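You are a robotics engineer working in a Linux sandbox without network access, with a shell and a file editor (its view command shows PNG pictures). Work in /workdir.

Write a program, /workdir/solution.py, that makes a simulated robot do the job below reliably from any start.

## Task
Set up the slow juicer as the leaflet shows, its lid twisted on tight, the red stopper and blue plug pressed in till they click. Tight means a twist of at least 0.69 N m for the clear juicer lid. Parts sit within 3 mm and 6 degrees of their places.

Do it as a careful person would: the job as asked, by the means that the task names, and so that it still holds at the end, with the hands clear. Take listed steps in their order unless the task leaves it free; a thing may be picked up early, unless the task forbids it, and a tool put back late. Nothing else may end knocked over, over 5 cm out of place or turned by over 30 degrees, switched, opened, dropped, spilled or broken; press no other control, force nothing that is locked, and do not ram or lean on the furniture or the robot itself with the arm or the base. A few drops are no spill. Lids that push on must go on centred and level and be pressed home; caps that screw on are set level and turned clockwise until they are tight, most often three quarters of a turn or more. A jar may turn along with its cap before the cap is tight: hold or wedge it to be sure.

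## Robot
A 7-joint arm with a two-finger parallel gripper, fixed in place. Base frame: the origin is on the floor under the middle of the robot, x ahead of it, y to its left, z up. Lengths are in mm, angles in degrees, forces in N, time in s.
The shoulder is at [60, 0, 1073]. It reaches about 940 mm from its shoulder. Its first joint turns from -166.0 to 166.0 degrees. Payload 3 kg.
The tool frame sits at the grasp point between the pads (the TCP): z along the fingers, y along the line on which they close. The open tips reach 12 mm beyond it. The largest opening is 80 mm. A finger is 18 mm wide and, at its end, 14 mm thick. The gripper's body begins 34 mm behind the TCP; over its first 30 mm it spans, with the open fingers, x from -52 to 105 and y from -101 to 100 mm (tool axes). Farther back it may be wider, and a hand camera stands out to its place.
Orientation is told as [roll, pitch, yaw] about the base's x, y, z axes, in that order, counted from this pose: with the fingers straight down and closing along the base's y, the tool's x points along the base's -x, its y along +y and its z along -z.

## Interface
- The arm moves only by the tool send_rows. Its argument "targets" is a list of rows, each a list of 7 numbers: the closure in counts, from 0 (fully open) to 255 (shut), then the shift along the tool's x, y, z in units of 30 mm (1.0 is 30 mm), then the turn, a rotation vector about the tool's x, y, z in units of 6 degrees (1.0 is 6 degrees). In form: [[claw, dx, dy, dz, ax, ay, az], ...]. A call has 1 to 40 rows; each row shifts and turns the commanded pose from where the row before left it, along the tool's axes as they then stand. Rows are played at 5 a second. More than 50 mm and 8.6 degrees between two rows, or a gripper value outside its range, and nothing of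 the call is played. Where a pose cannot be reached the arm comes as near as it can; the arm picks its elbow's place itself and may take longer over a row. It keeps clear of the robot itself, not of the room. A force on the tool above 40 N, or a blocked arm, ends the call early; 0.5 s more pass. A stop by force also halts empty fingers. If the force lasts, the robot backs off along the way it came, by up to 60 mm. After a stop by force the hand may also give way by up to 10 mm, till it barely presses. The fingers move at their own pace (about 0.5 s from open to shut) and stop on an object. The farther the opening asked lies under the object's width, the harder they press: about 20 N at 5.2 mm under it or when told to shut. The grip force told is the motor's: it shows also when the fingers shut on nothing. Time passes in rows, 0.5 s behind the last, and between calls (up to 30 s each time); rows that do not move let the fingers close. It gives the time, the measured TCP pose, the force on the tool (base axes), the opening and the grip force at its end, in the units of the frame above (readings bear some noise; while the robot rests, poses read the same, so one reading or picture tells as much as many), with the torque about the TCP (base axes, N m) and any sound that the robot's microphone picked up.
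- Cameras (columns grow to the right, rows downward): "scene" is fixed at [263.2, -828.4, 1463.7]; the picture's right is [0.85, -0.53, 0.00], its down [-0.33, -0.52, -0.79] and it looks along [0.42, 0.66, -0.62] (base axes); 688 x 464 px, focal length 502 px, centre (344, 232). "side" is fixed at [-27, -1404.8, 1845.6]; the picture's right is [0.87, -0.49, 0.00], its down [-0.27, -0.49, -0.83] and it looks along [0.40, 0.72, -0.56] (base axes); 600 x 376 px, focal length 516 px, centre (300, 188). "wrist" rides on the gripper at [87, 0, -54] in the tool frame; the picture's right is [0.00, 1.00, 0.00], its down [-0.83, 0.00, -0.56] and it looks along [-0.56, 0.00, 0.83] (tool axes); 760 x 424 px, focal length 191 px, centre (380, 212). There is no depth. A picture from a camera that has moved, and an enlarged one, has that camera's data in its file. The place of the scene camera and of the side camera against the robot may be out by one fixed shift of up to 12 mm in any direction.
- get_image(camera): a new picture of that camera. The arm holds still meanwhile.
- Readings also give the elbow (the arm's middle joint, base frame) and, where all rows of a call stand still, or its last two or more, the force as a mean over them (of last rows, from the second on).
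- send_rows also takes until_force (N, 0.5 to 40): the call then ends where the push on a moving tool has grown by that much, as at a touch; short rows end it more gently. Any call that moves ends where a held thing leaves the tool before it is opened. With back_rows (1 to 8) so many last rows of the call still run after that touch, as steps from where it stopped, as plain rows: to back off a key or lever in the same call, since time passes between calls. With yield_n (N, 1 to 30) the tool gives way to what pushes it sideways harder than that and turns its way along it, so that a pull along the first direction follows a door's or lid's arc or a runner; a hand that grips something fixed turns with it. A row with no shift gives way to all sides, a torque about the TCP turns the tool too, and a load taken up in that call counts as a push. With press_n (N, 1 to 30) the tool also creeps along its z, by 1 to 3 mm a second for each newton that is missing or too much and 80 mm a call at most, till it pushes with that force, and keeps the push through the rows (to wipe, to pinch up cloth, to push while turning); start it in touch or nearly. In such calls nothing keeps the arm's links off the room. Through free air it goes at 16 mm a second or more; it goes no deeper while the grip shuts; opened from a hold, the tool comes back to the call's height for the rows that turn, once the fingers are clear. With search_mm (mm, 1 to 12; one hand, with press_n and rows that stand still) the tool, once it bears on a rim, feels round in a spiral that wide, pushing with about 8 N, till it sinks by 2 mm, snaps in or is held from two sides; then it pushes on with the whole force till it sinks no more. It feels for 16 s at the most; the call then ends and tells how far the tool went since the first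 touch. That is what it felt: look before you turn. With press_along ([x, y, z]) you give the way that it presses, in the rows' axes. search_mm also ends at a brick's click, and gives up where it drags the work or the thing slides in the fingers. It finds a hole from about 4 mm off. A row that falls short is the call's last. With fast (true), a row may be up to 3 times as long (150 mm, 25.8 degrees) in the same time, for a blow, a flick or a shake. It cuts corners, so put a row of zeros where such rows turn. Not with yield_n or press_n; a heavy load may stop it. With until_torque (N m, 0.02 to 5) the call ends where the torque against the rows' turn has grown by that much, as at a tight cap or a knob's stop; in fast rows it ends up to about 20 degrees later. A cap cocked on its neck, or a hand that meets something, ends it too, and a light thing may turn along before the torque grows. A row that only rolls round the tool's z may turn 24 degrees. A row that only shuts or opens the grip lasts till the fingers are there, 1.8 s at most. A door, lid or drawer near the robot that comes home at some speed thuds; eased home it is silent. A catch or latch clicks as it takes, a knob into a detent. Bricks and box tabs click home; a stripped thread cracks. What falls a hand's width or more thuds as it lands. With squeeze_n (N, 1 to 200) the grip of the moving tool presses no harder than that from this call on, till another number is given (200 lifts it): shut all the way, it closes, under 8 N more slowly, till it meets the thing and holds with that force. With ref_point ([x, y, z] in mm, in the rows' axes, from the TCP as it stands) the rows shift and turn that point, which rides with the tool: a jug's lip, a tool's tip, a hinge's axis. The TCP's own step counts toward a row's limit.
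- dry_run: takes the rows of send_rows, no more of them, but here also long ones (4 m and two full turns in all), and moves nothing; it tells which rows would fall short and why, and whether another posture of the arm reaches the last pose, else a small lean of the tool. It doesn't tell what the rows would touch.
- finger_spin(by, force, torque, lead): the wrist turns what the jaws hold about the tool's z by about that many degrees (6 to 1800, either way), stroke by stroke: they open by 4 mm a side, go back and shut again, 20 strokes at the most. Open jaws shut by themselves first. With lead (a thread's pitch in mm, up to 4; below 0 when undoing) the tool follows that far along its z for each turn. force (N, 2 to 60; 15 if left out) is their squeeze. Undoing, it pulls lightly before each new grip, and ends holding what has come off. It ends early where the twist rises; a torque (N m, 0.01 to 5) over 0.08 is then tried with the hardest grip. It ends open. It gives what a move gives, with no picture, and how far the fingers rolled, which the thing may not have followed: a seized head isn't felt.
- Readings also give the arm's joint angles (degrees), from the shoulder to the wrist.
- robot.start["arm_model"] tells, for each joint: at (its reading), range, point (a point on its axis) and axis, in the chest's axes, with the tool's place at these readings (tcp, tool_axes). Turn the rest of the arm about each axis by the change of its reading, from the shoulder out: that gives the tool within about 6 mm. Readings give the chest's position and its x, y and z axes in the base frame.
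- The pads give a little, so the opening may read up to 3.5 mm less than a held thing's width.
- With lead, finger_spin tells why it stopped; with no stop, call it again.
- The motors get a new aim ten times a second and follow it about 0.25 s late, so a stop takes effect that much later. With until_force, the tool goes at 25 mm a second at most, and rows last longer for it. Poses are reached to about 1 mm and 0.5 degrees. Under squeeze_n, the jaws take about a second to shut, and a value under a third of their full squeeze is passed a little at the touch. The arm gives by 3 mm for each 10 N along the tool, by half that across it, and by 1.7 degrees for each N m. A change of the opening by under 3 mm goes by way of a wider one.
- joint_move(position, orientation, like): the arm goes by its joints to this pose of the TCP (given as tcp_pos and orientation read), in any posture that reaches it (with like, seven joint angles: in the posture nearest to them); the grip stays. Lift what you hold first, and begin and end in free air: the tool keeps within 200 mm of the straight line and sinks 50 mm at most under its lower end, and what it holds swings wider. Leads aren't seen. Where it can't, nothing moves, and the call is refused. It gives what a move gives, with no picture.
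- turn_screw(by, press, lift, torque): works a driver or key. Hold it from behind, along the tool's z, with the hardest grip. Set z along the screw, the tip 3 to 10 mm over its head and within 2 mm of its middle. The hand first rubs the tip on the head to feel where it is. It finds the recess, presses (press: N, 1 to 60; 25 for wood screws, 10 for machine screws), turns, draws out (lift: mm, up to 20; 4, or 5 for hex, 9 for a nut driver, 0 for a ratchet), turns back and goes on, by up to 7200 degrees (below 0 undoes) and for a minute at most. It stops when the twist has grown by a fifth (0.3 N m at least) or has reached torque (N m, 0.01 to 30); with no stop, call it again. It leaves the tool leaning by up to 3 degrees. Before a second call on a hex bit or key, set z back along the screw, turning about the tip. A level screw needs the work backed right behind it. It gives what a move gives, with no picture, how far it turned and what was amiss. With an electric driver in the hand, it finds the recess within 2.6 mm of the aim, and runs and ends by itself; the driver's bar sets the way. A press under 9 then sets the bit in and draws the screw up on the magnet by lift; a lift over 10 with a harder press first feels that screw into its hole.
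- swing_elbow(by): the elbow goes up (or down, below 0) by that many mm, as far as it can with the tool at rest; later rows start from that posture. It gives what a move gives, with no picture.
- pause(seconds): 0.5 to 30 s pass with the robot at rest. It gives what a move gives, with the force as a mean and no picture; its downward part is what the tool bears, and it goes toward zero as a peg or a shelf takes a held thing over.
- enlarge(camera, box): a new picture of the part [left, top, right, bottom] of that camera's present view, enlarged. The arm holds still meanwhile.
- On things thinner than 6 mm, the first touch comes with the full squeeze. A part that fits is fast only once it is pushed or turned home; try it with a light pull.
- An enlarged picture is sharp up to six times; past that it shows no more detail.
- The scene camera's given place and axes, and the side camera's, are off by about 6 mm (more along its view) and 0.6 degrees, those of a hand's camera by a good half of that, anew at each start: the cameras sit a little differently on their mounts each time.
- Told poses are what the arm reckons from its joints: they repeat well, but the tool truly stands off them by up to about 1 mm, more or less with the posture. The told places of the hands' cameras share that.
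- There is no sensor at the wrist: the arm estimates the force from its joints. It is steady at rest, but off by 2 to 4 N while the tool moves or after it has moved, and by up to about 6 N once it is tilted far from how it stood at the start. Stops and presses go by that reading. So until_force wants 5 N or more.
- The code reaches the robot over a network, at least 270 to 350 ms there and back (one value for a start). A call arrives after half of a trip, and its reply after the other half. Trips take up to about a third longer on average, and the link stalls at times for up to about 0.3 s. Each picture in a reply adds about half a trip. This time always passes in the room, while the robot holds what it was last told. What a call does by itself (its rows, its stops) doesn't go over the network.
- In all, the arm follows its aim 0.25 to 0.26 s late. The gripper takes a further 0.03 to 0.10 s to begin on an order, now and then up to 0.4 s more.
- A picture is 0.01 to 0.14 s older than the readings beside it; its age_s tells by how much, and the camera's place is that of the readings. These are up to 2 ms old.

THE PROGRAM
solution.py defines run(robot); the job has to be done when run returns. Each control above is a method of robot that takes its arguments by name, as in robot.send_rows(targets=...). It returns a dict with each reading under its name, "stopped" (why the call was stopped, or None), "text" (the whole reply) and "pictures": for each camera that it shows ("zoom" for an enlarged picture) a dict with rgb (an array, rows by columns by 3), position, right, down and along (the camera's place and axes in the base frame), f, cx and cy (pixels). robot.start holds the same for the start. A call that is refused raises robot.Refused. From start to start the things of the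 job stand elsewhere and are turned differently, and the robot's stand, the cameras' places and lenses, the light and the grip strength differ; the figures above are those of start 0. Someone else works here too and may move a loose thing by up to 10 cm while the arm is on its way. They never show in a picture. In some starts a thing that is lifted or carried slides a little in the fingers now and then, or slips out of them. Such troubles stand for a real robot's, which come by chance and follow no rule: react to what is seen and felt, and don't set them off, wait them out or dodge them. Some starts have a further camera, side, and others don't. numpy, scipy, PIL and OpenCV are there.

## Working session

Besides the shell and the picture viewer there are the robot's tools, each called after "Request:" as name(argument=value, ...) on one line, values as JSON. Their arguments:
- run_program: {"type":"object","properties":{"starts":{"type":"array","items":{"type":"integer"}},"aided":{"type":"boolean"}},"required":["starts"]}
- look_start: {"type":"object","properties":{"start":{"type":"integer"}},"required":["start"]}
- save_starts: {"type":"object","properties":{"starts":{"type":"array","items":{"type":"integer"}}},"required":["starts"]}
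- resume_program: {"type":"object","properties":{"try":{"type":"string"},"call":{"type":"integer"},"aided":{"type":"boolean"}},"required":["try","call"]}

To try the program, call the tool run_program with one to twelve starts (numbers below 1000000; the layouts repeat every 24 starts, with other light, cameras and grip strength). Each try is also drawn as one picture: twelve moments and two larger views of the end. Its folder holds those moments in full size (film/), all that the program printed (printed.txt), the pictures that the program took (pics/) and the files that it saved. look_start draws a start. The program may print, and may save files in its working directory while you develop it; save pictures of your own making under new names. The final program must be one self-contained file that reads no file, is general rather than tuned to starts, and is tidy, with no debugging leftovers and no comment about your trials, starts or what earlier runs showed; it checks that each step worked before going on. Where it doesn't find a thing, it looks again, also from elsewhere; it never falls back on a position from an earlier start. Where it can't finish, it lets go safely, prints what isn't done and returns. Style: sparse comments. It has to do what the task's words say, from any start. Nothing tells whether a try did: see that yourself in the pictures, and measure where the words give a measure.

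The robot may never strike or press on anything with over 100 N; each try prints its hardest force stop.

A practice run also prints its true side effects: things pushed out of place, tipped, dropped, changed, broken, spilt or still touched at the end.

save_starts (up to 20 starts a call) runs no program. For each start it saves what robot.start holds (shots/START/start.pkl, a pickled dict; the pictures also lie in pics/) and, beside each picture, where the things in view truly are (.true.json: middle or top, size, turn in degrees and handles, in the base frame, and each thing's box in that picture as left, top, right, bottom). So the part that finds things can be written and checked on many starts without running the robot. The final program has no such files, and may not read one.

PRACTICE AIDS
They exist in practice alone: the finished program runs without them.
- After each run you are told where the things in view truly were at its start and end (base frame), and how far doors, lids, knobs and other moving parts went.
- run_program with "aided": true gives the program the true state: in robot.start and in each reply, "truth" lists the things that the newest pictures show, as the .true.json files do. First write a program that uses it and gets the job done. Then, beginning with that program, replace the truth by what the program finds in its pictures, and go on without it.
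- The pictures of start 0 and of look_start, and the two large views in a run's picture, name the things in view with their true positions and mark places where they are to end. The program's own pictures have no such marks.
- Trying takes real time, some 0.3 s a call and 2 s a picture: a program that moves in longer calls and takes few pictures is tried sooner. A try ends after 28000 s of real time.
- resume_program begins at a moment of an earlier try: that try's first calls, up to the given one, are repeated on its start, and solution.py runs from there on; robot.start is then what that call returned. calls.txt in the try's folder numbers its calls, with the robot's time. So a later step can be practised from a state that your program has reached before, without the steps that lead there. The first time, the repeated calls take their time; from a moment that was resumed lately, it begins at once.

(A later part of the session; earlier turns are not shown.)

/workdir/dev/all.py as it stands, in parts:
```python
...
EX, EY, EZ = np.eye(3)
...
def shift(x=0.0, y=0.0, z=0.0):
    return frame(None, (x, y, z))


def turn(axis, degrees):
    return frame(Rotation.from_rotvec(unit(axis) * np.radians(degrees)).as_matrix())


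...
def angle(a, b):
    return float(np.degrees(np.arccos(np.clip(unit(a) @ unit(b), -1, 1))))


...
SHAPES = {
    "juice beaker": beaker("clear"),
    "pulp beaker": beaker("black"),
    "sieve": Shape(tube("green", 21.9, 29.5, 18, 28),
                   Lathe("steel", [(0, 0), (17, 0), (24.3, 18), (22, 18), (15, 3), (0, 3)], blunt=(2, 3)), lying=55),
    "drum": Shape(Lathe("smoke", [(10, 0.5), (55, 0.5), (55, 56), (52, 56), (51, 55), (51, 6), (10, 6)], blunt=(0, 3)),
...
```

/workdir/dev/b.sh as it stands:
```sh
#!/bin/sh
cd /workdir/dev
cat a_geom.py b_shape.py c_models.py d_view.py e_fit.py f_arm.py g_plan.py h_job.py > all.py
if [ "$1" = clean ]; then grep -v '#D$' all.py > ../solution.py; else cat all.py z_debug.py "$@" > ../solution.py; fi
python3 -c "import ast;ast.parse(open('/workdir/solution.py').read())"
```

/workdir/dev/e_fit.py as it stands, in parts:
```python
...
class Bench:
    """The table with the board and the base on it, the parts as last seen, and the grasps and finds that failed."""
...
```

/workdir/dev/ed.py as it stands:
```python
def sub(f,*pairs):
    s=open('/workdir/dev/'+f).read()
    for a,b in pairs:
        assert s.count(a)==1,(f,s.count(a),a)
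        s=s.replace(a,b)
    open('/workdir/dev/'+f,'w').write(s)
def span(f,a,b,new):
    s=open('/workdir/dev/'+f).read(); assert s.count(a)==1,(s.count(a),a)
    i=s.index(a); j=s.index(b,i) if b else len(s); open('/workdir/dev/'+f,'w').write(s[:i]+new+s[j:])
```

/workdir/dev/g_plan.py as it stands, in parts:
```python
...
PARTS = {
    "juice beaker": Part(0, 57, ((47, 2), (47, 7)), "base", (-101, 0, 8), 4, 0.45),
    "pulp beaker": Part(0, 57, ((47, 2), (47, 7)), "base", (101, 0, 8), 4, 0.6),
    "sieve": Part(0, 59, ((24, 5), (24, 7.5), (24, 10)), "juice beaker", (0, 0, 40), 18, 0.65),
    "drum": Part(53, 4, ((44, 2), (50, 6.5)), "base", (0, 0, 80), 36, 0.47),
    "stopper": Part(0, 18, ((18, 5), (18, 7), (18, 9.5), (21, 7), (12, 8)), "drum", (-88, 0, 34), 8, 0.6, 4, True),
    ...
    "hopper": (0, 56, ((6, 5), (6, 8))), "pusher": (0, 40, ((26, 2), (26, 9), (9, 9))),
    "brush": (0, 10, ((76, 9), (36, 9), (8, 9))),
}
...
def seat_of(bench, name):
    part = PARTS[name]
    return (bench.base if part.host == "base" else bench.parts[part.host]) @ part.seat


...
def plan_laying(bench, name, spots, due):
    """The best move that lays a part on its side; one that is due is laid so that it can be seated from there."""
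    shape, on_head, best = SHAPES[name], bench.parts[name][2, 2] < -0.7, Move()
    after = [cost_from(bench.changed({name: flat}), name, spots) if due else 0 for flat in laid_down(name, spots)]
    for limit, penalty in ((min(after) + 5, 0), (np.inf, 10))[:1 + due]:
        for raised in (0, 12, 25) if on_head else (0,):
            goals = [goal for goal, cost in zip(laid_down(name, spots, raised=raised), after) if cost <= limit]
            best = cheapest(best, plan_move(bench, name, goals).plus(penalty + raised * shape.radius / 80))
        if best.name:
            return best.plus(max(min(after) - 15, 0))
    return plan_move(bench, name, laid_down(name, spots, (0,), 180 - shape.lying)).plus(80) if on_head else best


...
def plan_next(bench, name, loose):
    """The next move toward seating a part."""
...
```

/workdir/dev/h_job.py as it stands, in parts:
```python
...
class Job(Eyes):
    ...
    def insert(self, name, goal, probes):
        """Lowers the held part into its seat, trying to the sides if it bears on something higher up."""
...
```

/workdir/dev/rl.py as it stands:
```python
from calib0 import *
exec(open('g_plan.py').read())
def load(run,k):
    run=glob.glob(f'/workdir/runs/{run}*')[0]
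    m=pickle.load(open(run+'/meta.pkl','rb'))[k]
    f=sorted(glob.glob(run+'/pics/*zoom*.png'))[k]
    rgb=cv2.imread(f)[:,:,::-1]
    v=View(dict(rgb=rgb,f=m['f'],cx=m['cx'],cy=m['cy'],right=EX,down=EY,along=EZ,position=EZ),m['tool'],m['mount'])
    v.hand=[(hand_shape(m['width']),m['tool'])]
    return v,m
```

View /workdir/pics/a.png

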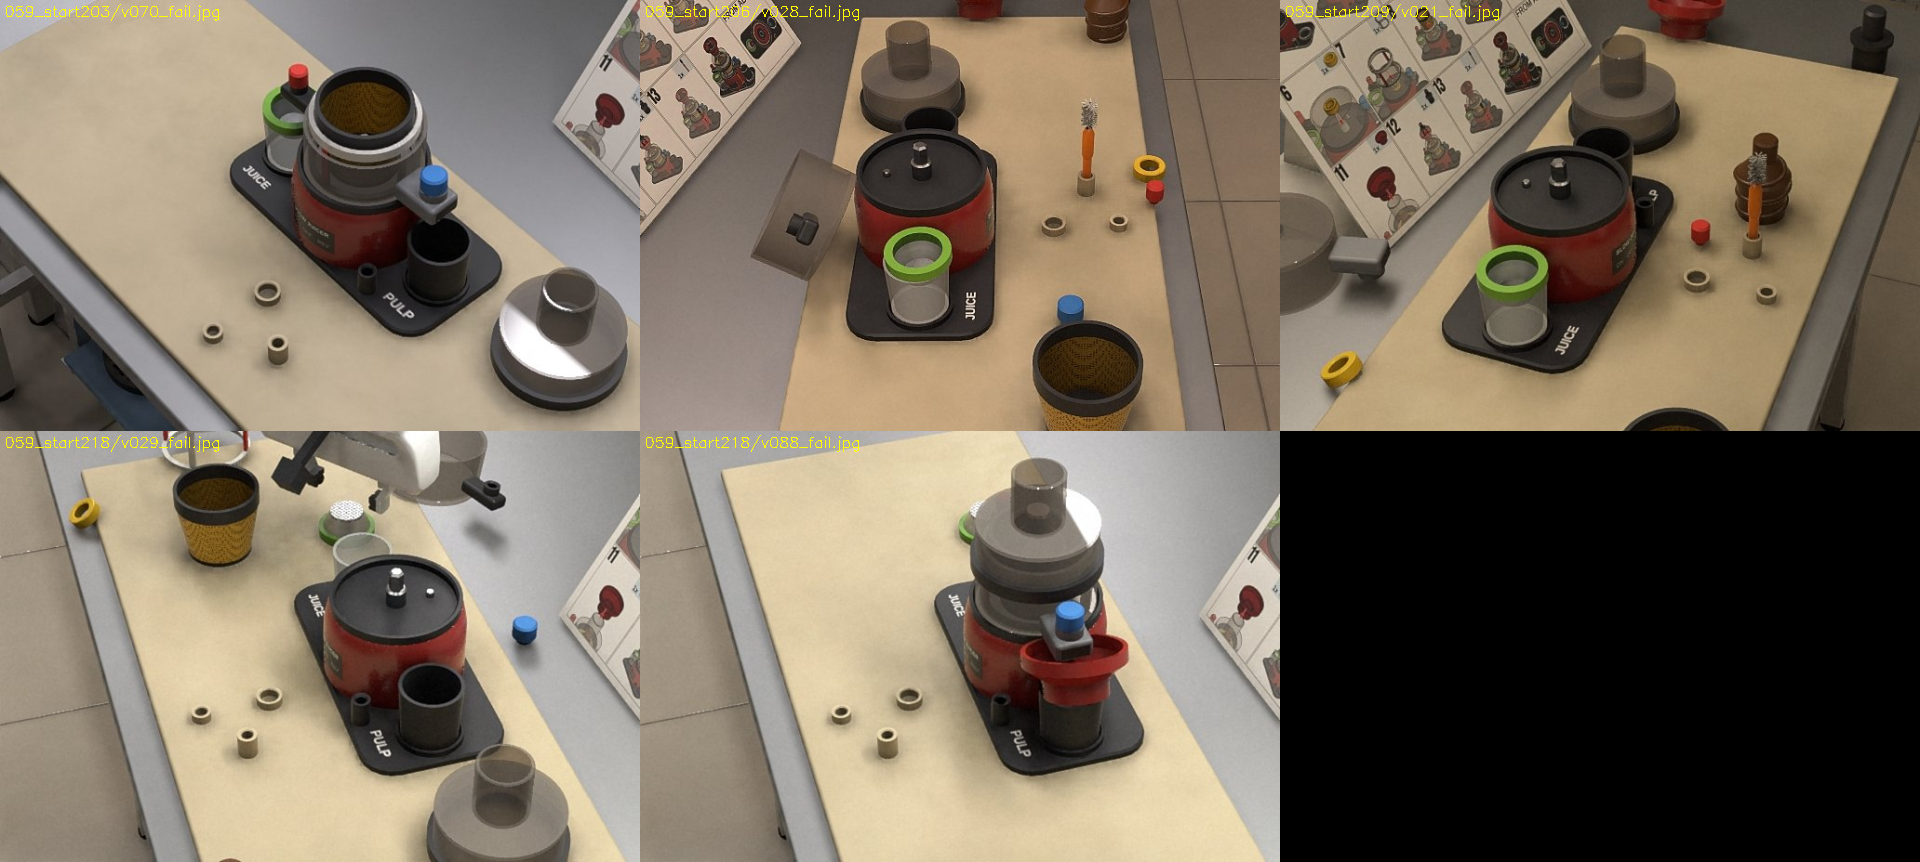

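```bash
cd /workdir/runs; awk '/^DROP sieve/{p=1} /^FAILED sieve/{p=0} p' 059_start218/log.txt | grep -v "^    \. \|travel err\|  view\|    check\|respun" | cut -c1-150; echo; awk '/has been knocked/{p=1} p' 059_start206/log.txt | grep -v "^    \. \|travel err\|  view\|    check\|respun" | cut -c1-150 | head -30
```

```text
DROP sieve 15 25 [ 24.5 -56.5 155.8] w 0.0 t 173.6
TROUBLE the sieve is not in the fingers t 173.6
locate sieve [None, 0.19, 0.0, 0.69] d=[  47.2 -132.    32.8] tilt=169.7 yaw=-179.8
  seated juice beaker 1.55 [0.8] d=[-0.3  1.   0. ] tilt=0.3 yaw=0.0
  seated pulp beaker 1.23 [1.] d=[ 0.5  0.5 -1.1] tilt=0.1 yaw=-0.0
MOVE brush False 129.95 45.0 30 t 187.1
  confirm brush [1.6] [0.8] d=[-2.4  0.5 -0. ] tilt=0.0 yaw=-0.0
  confirm brush [1.6 1.7] [0.8 0.7] d=[-0.2 -0.2 -0. ] tilt=0.0 yaw=0.0
  grasp err d=[ 0.7  0.2 -0.6] tilt=0.3 yaw=0.0
  tip False 0.46 d=[0. 0. 0.] tilt=0.0 yaw=0.0
MOVE sieve False 106.75 180.0 77 t 258.0
  confirm sieve [1.3] [1.] d=[-0.3  0.3 -0.2] tilt=0.2 yaw=-0.0
  confirm sieve [1.3 1.2] [1.  0.8] d=[-0.2 -0.2  0.1] tilt=0.0 yaw=0.0
  grasp err d=[-0.8 -0.2 -0.1] tilt=0.1 yaw=0.1
  in hand 0.67 0.67 [1.] tool [0.1 0.  0.3] d=[-0.  -0.1  0.3] tilt=0.5 yaw=0.0 
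MOVE sieve False 105.35 180.0 77 t 317.8
  confirm sieve [1.3] [1.] d=[-0.7  0.3 -0.3] tilt=0.3 yaw=0.0
  confirm sieve [1.3 1.3] [1. 1.] d=[ 0.3 -0.2  0.1] tilt=0.1 yaw=-0.0
  grasp err d=[ 0.4 -0.5 -0.7] tilt=0.2 yaw=-0.3
  in hand 0.65 0.66 [1.] tool [ 0.1 -0.2 -0.6] d=[-0.2  0.1 -0.6] tilt=0.5 yaw=0.0 
MOVE sieve False 105.3 180.0 77 t 374.9
  confirm sieve [1.3] [1.] d=[-0.4  0.5 -0.3] tilt=0.2 yaw=-0.0
  confirm sieve [1.3 1.3] [1. 1.] d=[-0.1 -0.1  0.1] tilt=0.0 yaw=0.0
  grasp err d=[-0.6  0.5  0. ] tilt=0.2 yaw=-0.1
  in hand 0.63 0.64 [1.] tool [-0.8 -0.1 -0.2] d=[ 0.6  0.5 -0.2] tilt=0.1 yaw=-0.0 
MOVE sieve False 105.34 180.0 77 t 431.9
  confirm sieve [1.3] [1.] d=[-0.3  1.  -0.3] tilt=0.2 yaw=0.0
  confirm sieve [1.3 1.3] [1. 1.] d=[ 0.1 -0.5  0. ] tilt=0.1 yaw=0.0
  grasp err d=[-0.  -0.3  0.5] tilt=0.2 yaw=-0.2
  in hand 0.68 0.68 [1.] tool [ 0.1 -0.2 -0.5] d=[-0.2  0.2 -0.5] tilt=0.5 yaw=0.0 
MOVE sieve False 105.37 180.0 77 t 490.1
  confirm sieve [1.3] [1.] d=[-0.2  0.1 -0.2] tilt=0.2 yaw=0.0
  confirm sieve [1.3 1.3] [1. 1.] d=[0.2 0.1 0. ] tilt=0.1 yaw=-0.0
  grasp err d=[ 0.2  0.4 -0.4] tilt=0.2 yaw=0.2
  in hand 0.62 0.64 [1.] tool [-0.2 -0.1 -0. ] d=[ 0.1  0.2 -0. ] tilt=0.3 yaw=-0.0 

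TROUBLE the juice beaker has been knocked t 282.8
locate juice beaker [None, 0.23, 0.26, 0.23] d=[-100.5   -1.7    9.2] tilt=1.3 yaw=0.0
locate juice beaker [None, 0.23, 0.21, 0.19] d=[-103.    -3.8   -0.6] tilt=4.1 yaw=-0.0
leaflet 0.58 d=[169.9 244.9 -12. ] tilt=0.0 yaw=-17.4
locate juice beaker [None, 0.28, 0.28, 0.21] d=[-101.    -2.8   12.2] tilt=1.7 yaw=0.0
locate juice beaker [None, 0.18, 0.17, 0.17] d=[-101.7   -1.6    0. ] tilt=0.2 yaw=-0.0
locate juice beaker [None, 0.27, 0.27, 0.2] d=[-101.    -1.9   10.8] tilt=1.6 yaw=0.0
  seated juice beaker 0.97 [0.3] d=[-1.1 -2.7  0.6] tilt=0.7 yaw=-0.0
  seated again juice beaker [1.2 0.6] d=[-0.3 -2.1  0. ] tilt=0.5 yaw=-0.0
locate sieve [None, 0.22, 0.69] d=[-99.1  -5.3  49.6] tilt=2.3 yaw=0.0
  seated sieve 1.23 [1.] d=[ 1.3 -1.4  0. ] tilt=2.1 yaw=0.0
MOVE None False inf None 80 t 416.2
TROUBLE the hand cannot get at the drum t 416.2
locate drum [None, 0.14, 0.2, 0.16, 0.28] d=[-37.6  83.3  47.6] tilt=61.5 yaw=14.2
locate drum [None, 0.08, 0.25, 0.13, 0.39] d=[-38.7  82.8  48.3] tilt=62.0 yaw=13.9
  seated sieve 1.26 [1.] d=[-1.2  0.2  1.3] tilt=2.2 yaw=0.0
  seated pulp beaker 1.05 [1.] d=[-1.6 -0.5 -0.8] tilt=0.2 yaw=-0.0
MOVE None False inf None 80 t 461.2
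TROUBLE the hand cannot get at the drum t 461.2
FAILED drum gave up
```

```bash
cd /workdir/dev && cat t52.py; grep -n "lying" b_shape.py c_models.py
```

```text
from t51 import *
name=sys.argv[1].replace('_',' ')
for b,l in samples(name,int(sys.argv[2])):
    if b.parts[name][2,2]<.7:
        t=time.time(); print(np.round(b.local(apply(b.parts[name],SHAPES[name].middle))[:2]),sequence(b,name,l),f'{time.time()-t:.0f}s',flush=True)
b_shape.py:170:    def __init__(self, *solids, marks=(), period=0, lying=90, step=None):
b_shape.py:171:        self.solids, self.period, self.lying = solids + tuple(marks), period, lying
b_shape.py:188:        self.core = Shape(*solids, lying=lying) if marks else self
c_models.py:8:    return Shape(Lathe(colour, [(0, 0), (25.8, 0), (29, 58), (26, 58), (23, 4.2), (0, 4.2)]), lying=87)
c_models.py:31:                   Lathe("steel", [(0, 0), (17, 0), (24.3, 18), (22, 18), (15, 3), (0, 3)], blunt=(2, 3)), lying=55),
c_models.py:44:                      Lathe("gold", [(30.2, 4.3), (32.8, 4.3), (42.9, 60), (40, 60)], blunt=(1, 2, 3)), lying=80),
c_models.py:45:    "auger": Shape(Lathe("brown", [(0, 0), (23.4, 0), (27, 44), (12, 64), (12, 84), (10, 86), (0, 86)]), lying=85),
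c_models.py:48:                                 (51, 42.5)], blunt=(0, 1, 5, 8)), lying=122),
c_models.py:50:                                  (26.5, 18), (22, 18), (21, 17), (21, 14), (24.5, 14)], blunt=(8,)), lying=60),
c_models.py:52:                                    (10, 78), (0, 78)]), lying=82),
```

```bash
cd /workdir/dev && cat t51.py; cat > /tmp/e64.py <<'EOF'
import sys; sys.path.insert(0,'/workdir/dev')
from ed import *
sub('g_plan.py',("for raised in (0, 12, 25) if on_head else (0,):","for raised in (0, 12, 25, *range(37, 112 - shape.lying, 9)) if on_head else (0,):"))
EOF
python3 /tmp/e64.py
cat > t64.py <<'EOF'
from rl import *
import time,sys
M=pickle.load(open('/workdir/runs/059_start218/meta.pkl','rb')); m=[m for m in M if m['t']>310][0]
order=list(PARTS)
for name in sys.argv[1:]:
  name=name.replace('_',' ')
  for x,y in ((-230,-20),(150,-170)):
    parts={n:m['base']@shift(z=0) for n in ()}
    b=Bench(m['base'],m['leaflet'],{})
    for n in order[:order.index(name)]: b.parts[n]=seat_of(b,n)
    sh=SHAPES[name]; b.parts[name]=b.base@shift(x,y,sh.height)@turn(EX,180)
    t=time.time(); mv=plan_next(b,name,[name])
    print(name,x,y,round(mv.cost,1),mv.name and (round(angle(mv.hold.pose[:3,2],-EZ)),round(angle(mv.goal[:3,2],EZ)),mv.final),f'{time.time()-t:.0f}s',flush=True)
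EOF
(OMP_NUM_THREADS=1 python3 t64.py sieve hopper juice_beaker seal > o1.txt 2>&1 &  OMP_NUM_THREADS=1 python3 t64.py strainer pusher wiper plug stopper > o2.txt 2>&1; wait); cat o1.txt o2.txt
```

```text
from rl import *
import sys,time
def samples(name,count,seed=0):
    rng=np.random.default_rng(seed); shape=SHAPES[name]; out=[]
    runs=sorted(glob.glob('/workdir/runs/048_*'))
    Ms=[[m for m in pickle.load(open(r+'/meta.pkl','rb')) if m['held']==name][0] for r in runs]
    while len(out)<count:
        m=Ms[rng.integers(len(Ms))]
        b=Bench(m['base'],m['leaflet'],m['parts']); start=m['parts'][name][:3,3]
        if PARTS[name].host!='base' and PARTS[name].host not in b.parts: continue
        seat=seat_of(b,name)[:3,3]
        spot=start+rng.uniform(0.1,1)*(seat-start)+rng.normal(size=3)*45
        yaw=rng.uniform(0,360); others=b.things([name])
        def at(spot):
            pose=turn(EZ,yaw)@turn(EY,shape.lying if not upright else 0)@shift(*-shape.middle)
            pose=moved(pose,np.r_[spot[:2],800]); c=apply(pose,shape.hull); loc=b.local(c)
            g=b.ground(c)+6*((abs(loc[:,0])<137)&(abs(loc[:,1])<67))
            return moved(pose,(g-c[:,2]).max()*EZ)
        def free(pose):
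            c=apply(pose,shape.cloud[::2])
            if b.local(pose[:3,3])[1]<-260: return False
            return all(o.distance(apply(inv(p),c)).min()>0 and o.distance(apply(inv(p),apply(pose,[shape.middle])))[0]>0 and (o is BASE or o is HOLDERS or norm((p[:3,3]-apply(pose,shape.middle))[:2])>o.core.radius) for o,p in others if norm(p[:3,3]-pose[:3,3])<350)
        upright=name in('drum','seal') or name in ('lid','hopper','sieve') and rng.random()<.5
        if not free(at(spot)): continue
        if not upright and rng.random()<.6:
            d=turn(EZ,yaw+rng.choice([-90,90]))[:3,0]
            for i in range(30):
                if not free(at(spot+3*d)): break
                spot=spot+3*d
        b.parts[name]=at(spot); out.append((b,m['loose']))
    return out
def pickable(b,name):
    room=Room(b,name)
    for hold in holds(name):
        picks=b.parts[name]@SPINS@hold.pose
        if room.cost(picks,hold.width,hold.width+8,ways_in(picks)).min()<np.inf: return True
    return False
def sequence(b,name,loose):
    b=b.changed({}); seq=[]
    for i in range(6):
        mv=plan_next(b,name,loose)
        if not mv.name: seq.append('X'); break
        seq.append(f"{'' if mv.name==name else mv.name}{angle(mv.goal[:3,2],EZ):.0f}{'!' if mv.final else ''}({mv.cost:.0f})")
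        if mv.final: break
        b.parts[mv.name]=mv.goal
    return '>'.join(seq)
if __name__=='__main__':
    names=sys.argv[1].replace('_',' ').split(',') if sys.argv[1]!='all' else list(PARTS)
    for name in names:
        t=time.time(); S=samples(name,int(sys.argv[2])); ok=[pickable(b,name) for b,_ in S]
        only=[o or pickable(b.changed({n:None for n in l if n!=name}),name) for o,(b,l) in zip(ok,S)]
        print(name,sum(ok),sum(only),len(ok),f'{time.time()-t:.0f}s',[np.round(b.local(apply(b.parts[name],SHAPES[name].middle))[:2]).astype(int).tolist() for o,(b,_) in zip(only,S) if not o],flush=True)
sieve -230 -20 105.7 (180, 180, False) 50s
sieve 150 -170 106.2 (180, 180, False) 50s
hopper -230 -20 38.6 (125, 85, False) 38s
hopper 150 -170 38.0 (150, 85, False) 38s
juice beaker -230 -20 27.9 (150, 99, False) 8s
juice beaker 150 -170 27.7 (150, 99, False) 9s
seal -230 -20 inf None 146s
seal 150 -170 inf None 158s
strainer -230 -20 25.4 (150, 80, False) 15s
strainer 150 -170 25.5 (125, 80, False) 15s
pusher -230 -20 27.1 (150, 82, False) 24s
pusher 150 -170 26.4 (125, 82, False) 25s
wiper -230 -20 23.9 (150, 90, False) 18s
wiper 150 -170 23.9 (150, 90, False) 15s
plug -230 -20 33.2 (180, 115, False) 41s
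plug 150 -170 27.7 (150, 102, False) 33s
stopper -230 -20 37.6 (160, 115, False) 42s
stopper 150 -170 27.7 (150, 115, False) 53s
```

```bash
cd /workdir/dev && cat > /tmp/e65.py <<'EOF'
import sys; sys.path.insert(0,'/workdir/dev')
from ed import *
sub('g_plan.py',('''    "brush": (0, 10, ((76, 9), (36, 9), (8, 9))),''','''    "brush": (0, 10, ((76, 9), (36, 9), (8, 9))), "sieve": (0, 59, ((19.5, 9.5), (17, 7.5))),'''))
EOF
python3 /tmp/e65.py
(OMP_NUM_THREADS=1 python3 t64.py sieve > o1.txt 2>&1 &  OMP_NUM_THREADS=1 python3 t52.py sieve 8 > o2.txt 2>&1; wait); cat o1.txt o2.txt
```

```text
sieve -230 -20 52.4 (160, 101, False) 55s
sieve 150 -170 40.2 (150, 92, False) 39s
[155. -27.] lid0(13)>0!(5) 60s
[ 125. -158.] 55(24)>0!(6) 47s
[ 114. -165.] 0!(7) 3s
[ 115. -134.] 0!(5) 2s
```

```bash
cd /workdir/dev && awk '$2>285 && $2<320' ../runs/059_start218/calls.txt | tr '\n' ';'; awk '$2>843 && $2<848' ../runs/059_start203/calls.txt | tr '\n' ';'; sed -i "s/^CASES=.*/CASES={'059_start218':'sieve','059_start203':'auger'}/" x8.py; ./b.sh x8.py; grep -n "^    \. \(29\|30\|31\)[0-9]\." ../runs/059_start218/log.txt | cut -c1-110
```

```text
96 291.7 s send_rows;97 292.1 s enlarge;98 296.9 s send_rows;99 297.2 s enlarge;100 298.7 s send_rows;101 301.1 s send_rows;102 302.9 s send_rows;103 304.3 s send_rows;104 307.9 s send_rows;105 308.2 s enlarge;106 311.5 s send_rows;107 312.8 s send_rows;108 314.5 s send_rows;109 317.8 s send_rows;110 318.1 s enlarge;357 843.7 s send_rows;358 847.0 s send_rows;359 847.3 s enlarge;185:    . 291.7 p [522.8, 207.5, 913.0] F [1.2, -0.5, 0.9] T [0.02, 0.08, 0.1] w 77.3 0.0 | 
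189:    . 296.9 p [522.5, 208.1, 824.1] F [0.2, 0.9, 1.2] T [-0.1, -0.08, 0.13] w 77.3 0.0 | 
192:    . 298.7 p [521.7, 207.8, 815.6] F [-0.2, 0.5, 1.9] T [0.04, -0.05, -0.03] w 77.3 0.0 | 
193:    . 301.1 p [517.6, 214.5, 781.3] F [0.3, -0.9, 2.7] T [0.01, 0.12, 0.21] w 77.3 0.1 | 
195:    . 302.9 p [517.5, 214.5, 781.3] F [0.1, -1.3, 2.6] T [0.03, 0.08, 0.17] w 56.7 28.3 | mean force: [0.2
196:    . 304.3 p [517.3, 214.4, 816.4] F [0.5, 0.1, 0.6] T [-0.07, 0.11, 0.01] w 56.7 28.0 | 
197:    . 307.9 p [437.3, 509.2, 791.9] F [-0.5, -0.2, -0.4] T [0.07, -0.07, 0.07] w 56.7 27.8 | 
201:    . 311.5 p [437.0, 509.1, 776.2] F [-0.3, -0.1, -0.2] T [0.01, -0.02, 0.12] w 56.7 28.2 | stopped in ro
202:    . 312.8 p [437.1, 509.1, 776.1] F [0.0, 0.7, 0.7] T [-0.06, 0.0, 0.08] w 66.8 0.0 | mean force: [-0.17
203:    . 314.5 p [436.7, 508.7, 820.9] F [-0.3, 0.9, 1.5] T [-0.03, -0.09, 0.08] w 66.8 0.0 | 
204:    . 317.8 p [351.4, 423.8, 1091.1] F [1.0, 1.0, 0.6] T [-0.04, 0.25, 0.13] w 66.8 0.0 | 
```

Request:
resume_program(try="059_start218", call=109)

```text
start 218: the program ran to its end; ended at 497 s after 51 calls; force stops 0; side effects: none; picture: runs/060_start218/film.png
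truly, at the start (base frame, mm): clear juice beaker middle [419.0, 279.0, 791.0], turned -19.0 degrees; black pulp beaker middle [786.0, -119.0, 779.0], turned -30.0 degrees; green froth sieve middle [691.0, -76.0, 776.0], turned -7.0 degrees; clear juicing drum middle [472.0, 644.0, 786.0], turned 159.0 degrees; yellow shaft seal middle [174.0, 404.0, 763.0], turned 71.0 degrees; white wiper frame middle [223.0, 572.0, 794.0], turned -75.0 degrees; gold strainer basket middle [334.0, 421.0, 800.0], turned -24.0 degrees; brown auger middle [614.0, -12.0, 805.0], turned -139.0 degrees; red hopper middle [847.0, 91.0, 783.0], turned -45.0 degrees; black pusher middle [895.0, 0.0, 789.0], turned 48.0 degrees; orange cleaning brush middle [515.0, 175.0, 818.0], turned -45.0 degrees; clear juicer lid middle [756.0, 179.0, 810.0], turned -145.0 degrees; red spout stopper middle [753.0, 32.0, 774.0], turned -149.0 degrees; blue pulp plug middle [666.0, 445.0, 762.0], turned 149.0 degrees; juicer motor base middle [578.0, 338.0, 820.0], turned -45.0 degrees; beige prep board middle [536.0, 296.0, 767.0], turned -45.0 degrees
truly, at the end (base frame, mm): clear juice beaker middle [507.0, 410.0, 799.0], turned 51.0 degrees; black pulp beaker middle [650.0, 266.0, 799.0], turned 151.0 degrees; green froth sieve middle [507.0, 410.0, 824.0], turned -131.0 degrees; clear juicing drum middle [325.0, 762.0, 778.0], turned -175.0 degrees; yellow shaft seal middle [174.0, 404.0, 763.0], turned 71.0 degrees; white wiper frame middle [223.0, 572.0, 794.0], turned -75.0 degrees; gold strainer basket middle [334.0, 421.0, 800.0], turned -24.0 degrees; brown auger middle [614.0, -12.0, 805.0], turned -139.0 degrees; red hopper middle [847.0, 91.0, 783.0], turned -45.0 degrees; black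 pusher middle [895.0, 0.0, 789.0], turned 48.0 degrees; orange cleaning brush middle [780.0, -172.0, 756.0], turned -22.0 degrees; clear juicer lid middle [756.0, 179.0, 810.0], turned -145.0 degrees; red spout stopper middle [753.0, 32.0, 774.0], turned -149.0 degrees; blue pulp plug middle [666.0, 445.0, 762.0], turned 149.0 degrees; juicer motor base middle [578.0, 338.0, 820.0], turned -45.0 degrees; beige prep board middle [536.0, 296.0, 767.0], turned -45.0 degrees
059_start218 35 ['sieve', 'drum', 'stopper', 'plug', 'seal', 'wiper', 'strainer', 'auger', 'lid', 'hopper', 'pusher', 'brush']
stopped enough ['drum', 'stopper', 'plug', 'seal', 'wiper', 'strainer', 'auger', 'lid', 'hopper', 'pusher', 'brush']
```

```bash
cd /workdir/dev && ./b.sh clean && python3 lint.py | head -6; awk 'length>120' ../solution.py; grep -n "dbg\|open(\|pickle" ../solution.py; cp ../solution.py keep/solution_061.py; cp a_geom.py b_shape.py c_models.py d_view.py e_fit.py f_arm.py g_plan.py h_job.py keep3/; sed -n 1,22p ../solution.py
```

```text
outlines 204 unused {'eye', 'step'}
outlines 240 unused {'eye', 'step'}
skin 243 unused {'step'}
attrs never read set()
undefined set()
['        print("The juicer is set up." if job.lid_tight else "Not done: the lid did not get tight; all else is set up.")', '        print(f"Stopped, as {trouble}. Not done: {\', \'.join(job.loose) or \'moving the hand clear\'}.")']
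"""Sets up the slow juicer: finds each part with the hand camera, fits it, and checks its seat."""
import contextlib
import functools
import itertools

import cv2
import numpy as np
from scipy.spatial import ConvexHull
from scipy.spatial.transform import Rotation

EX, EY, EZ = np.eye(3)
TABLE, BOARD = 750.0, 762.0


# ---------------------------------------------------------------- geometry

def norm(v):
    return np.linalg.norm(v, axis=-1)


def unit(v):
    v = np.asarray(v, float)
```

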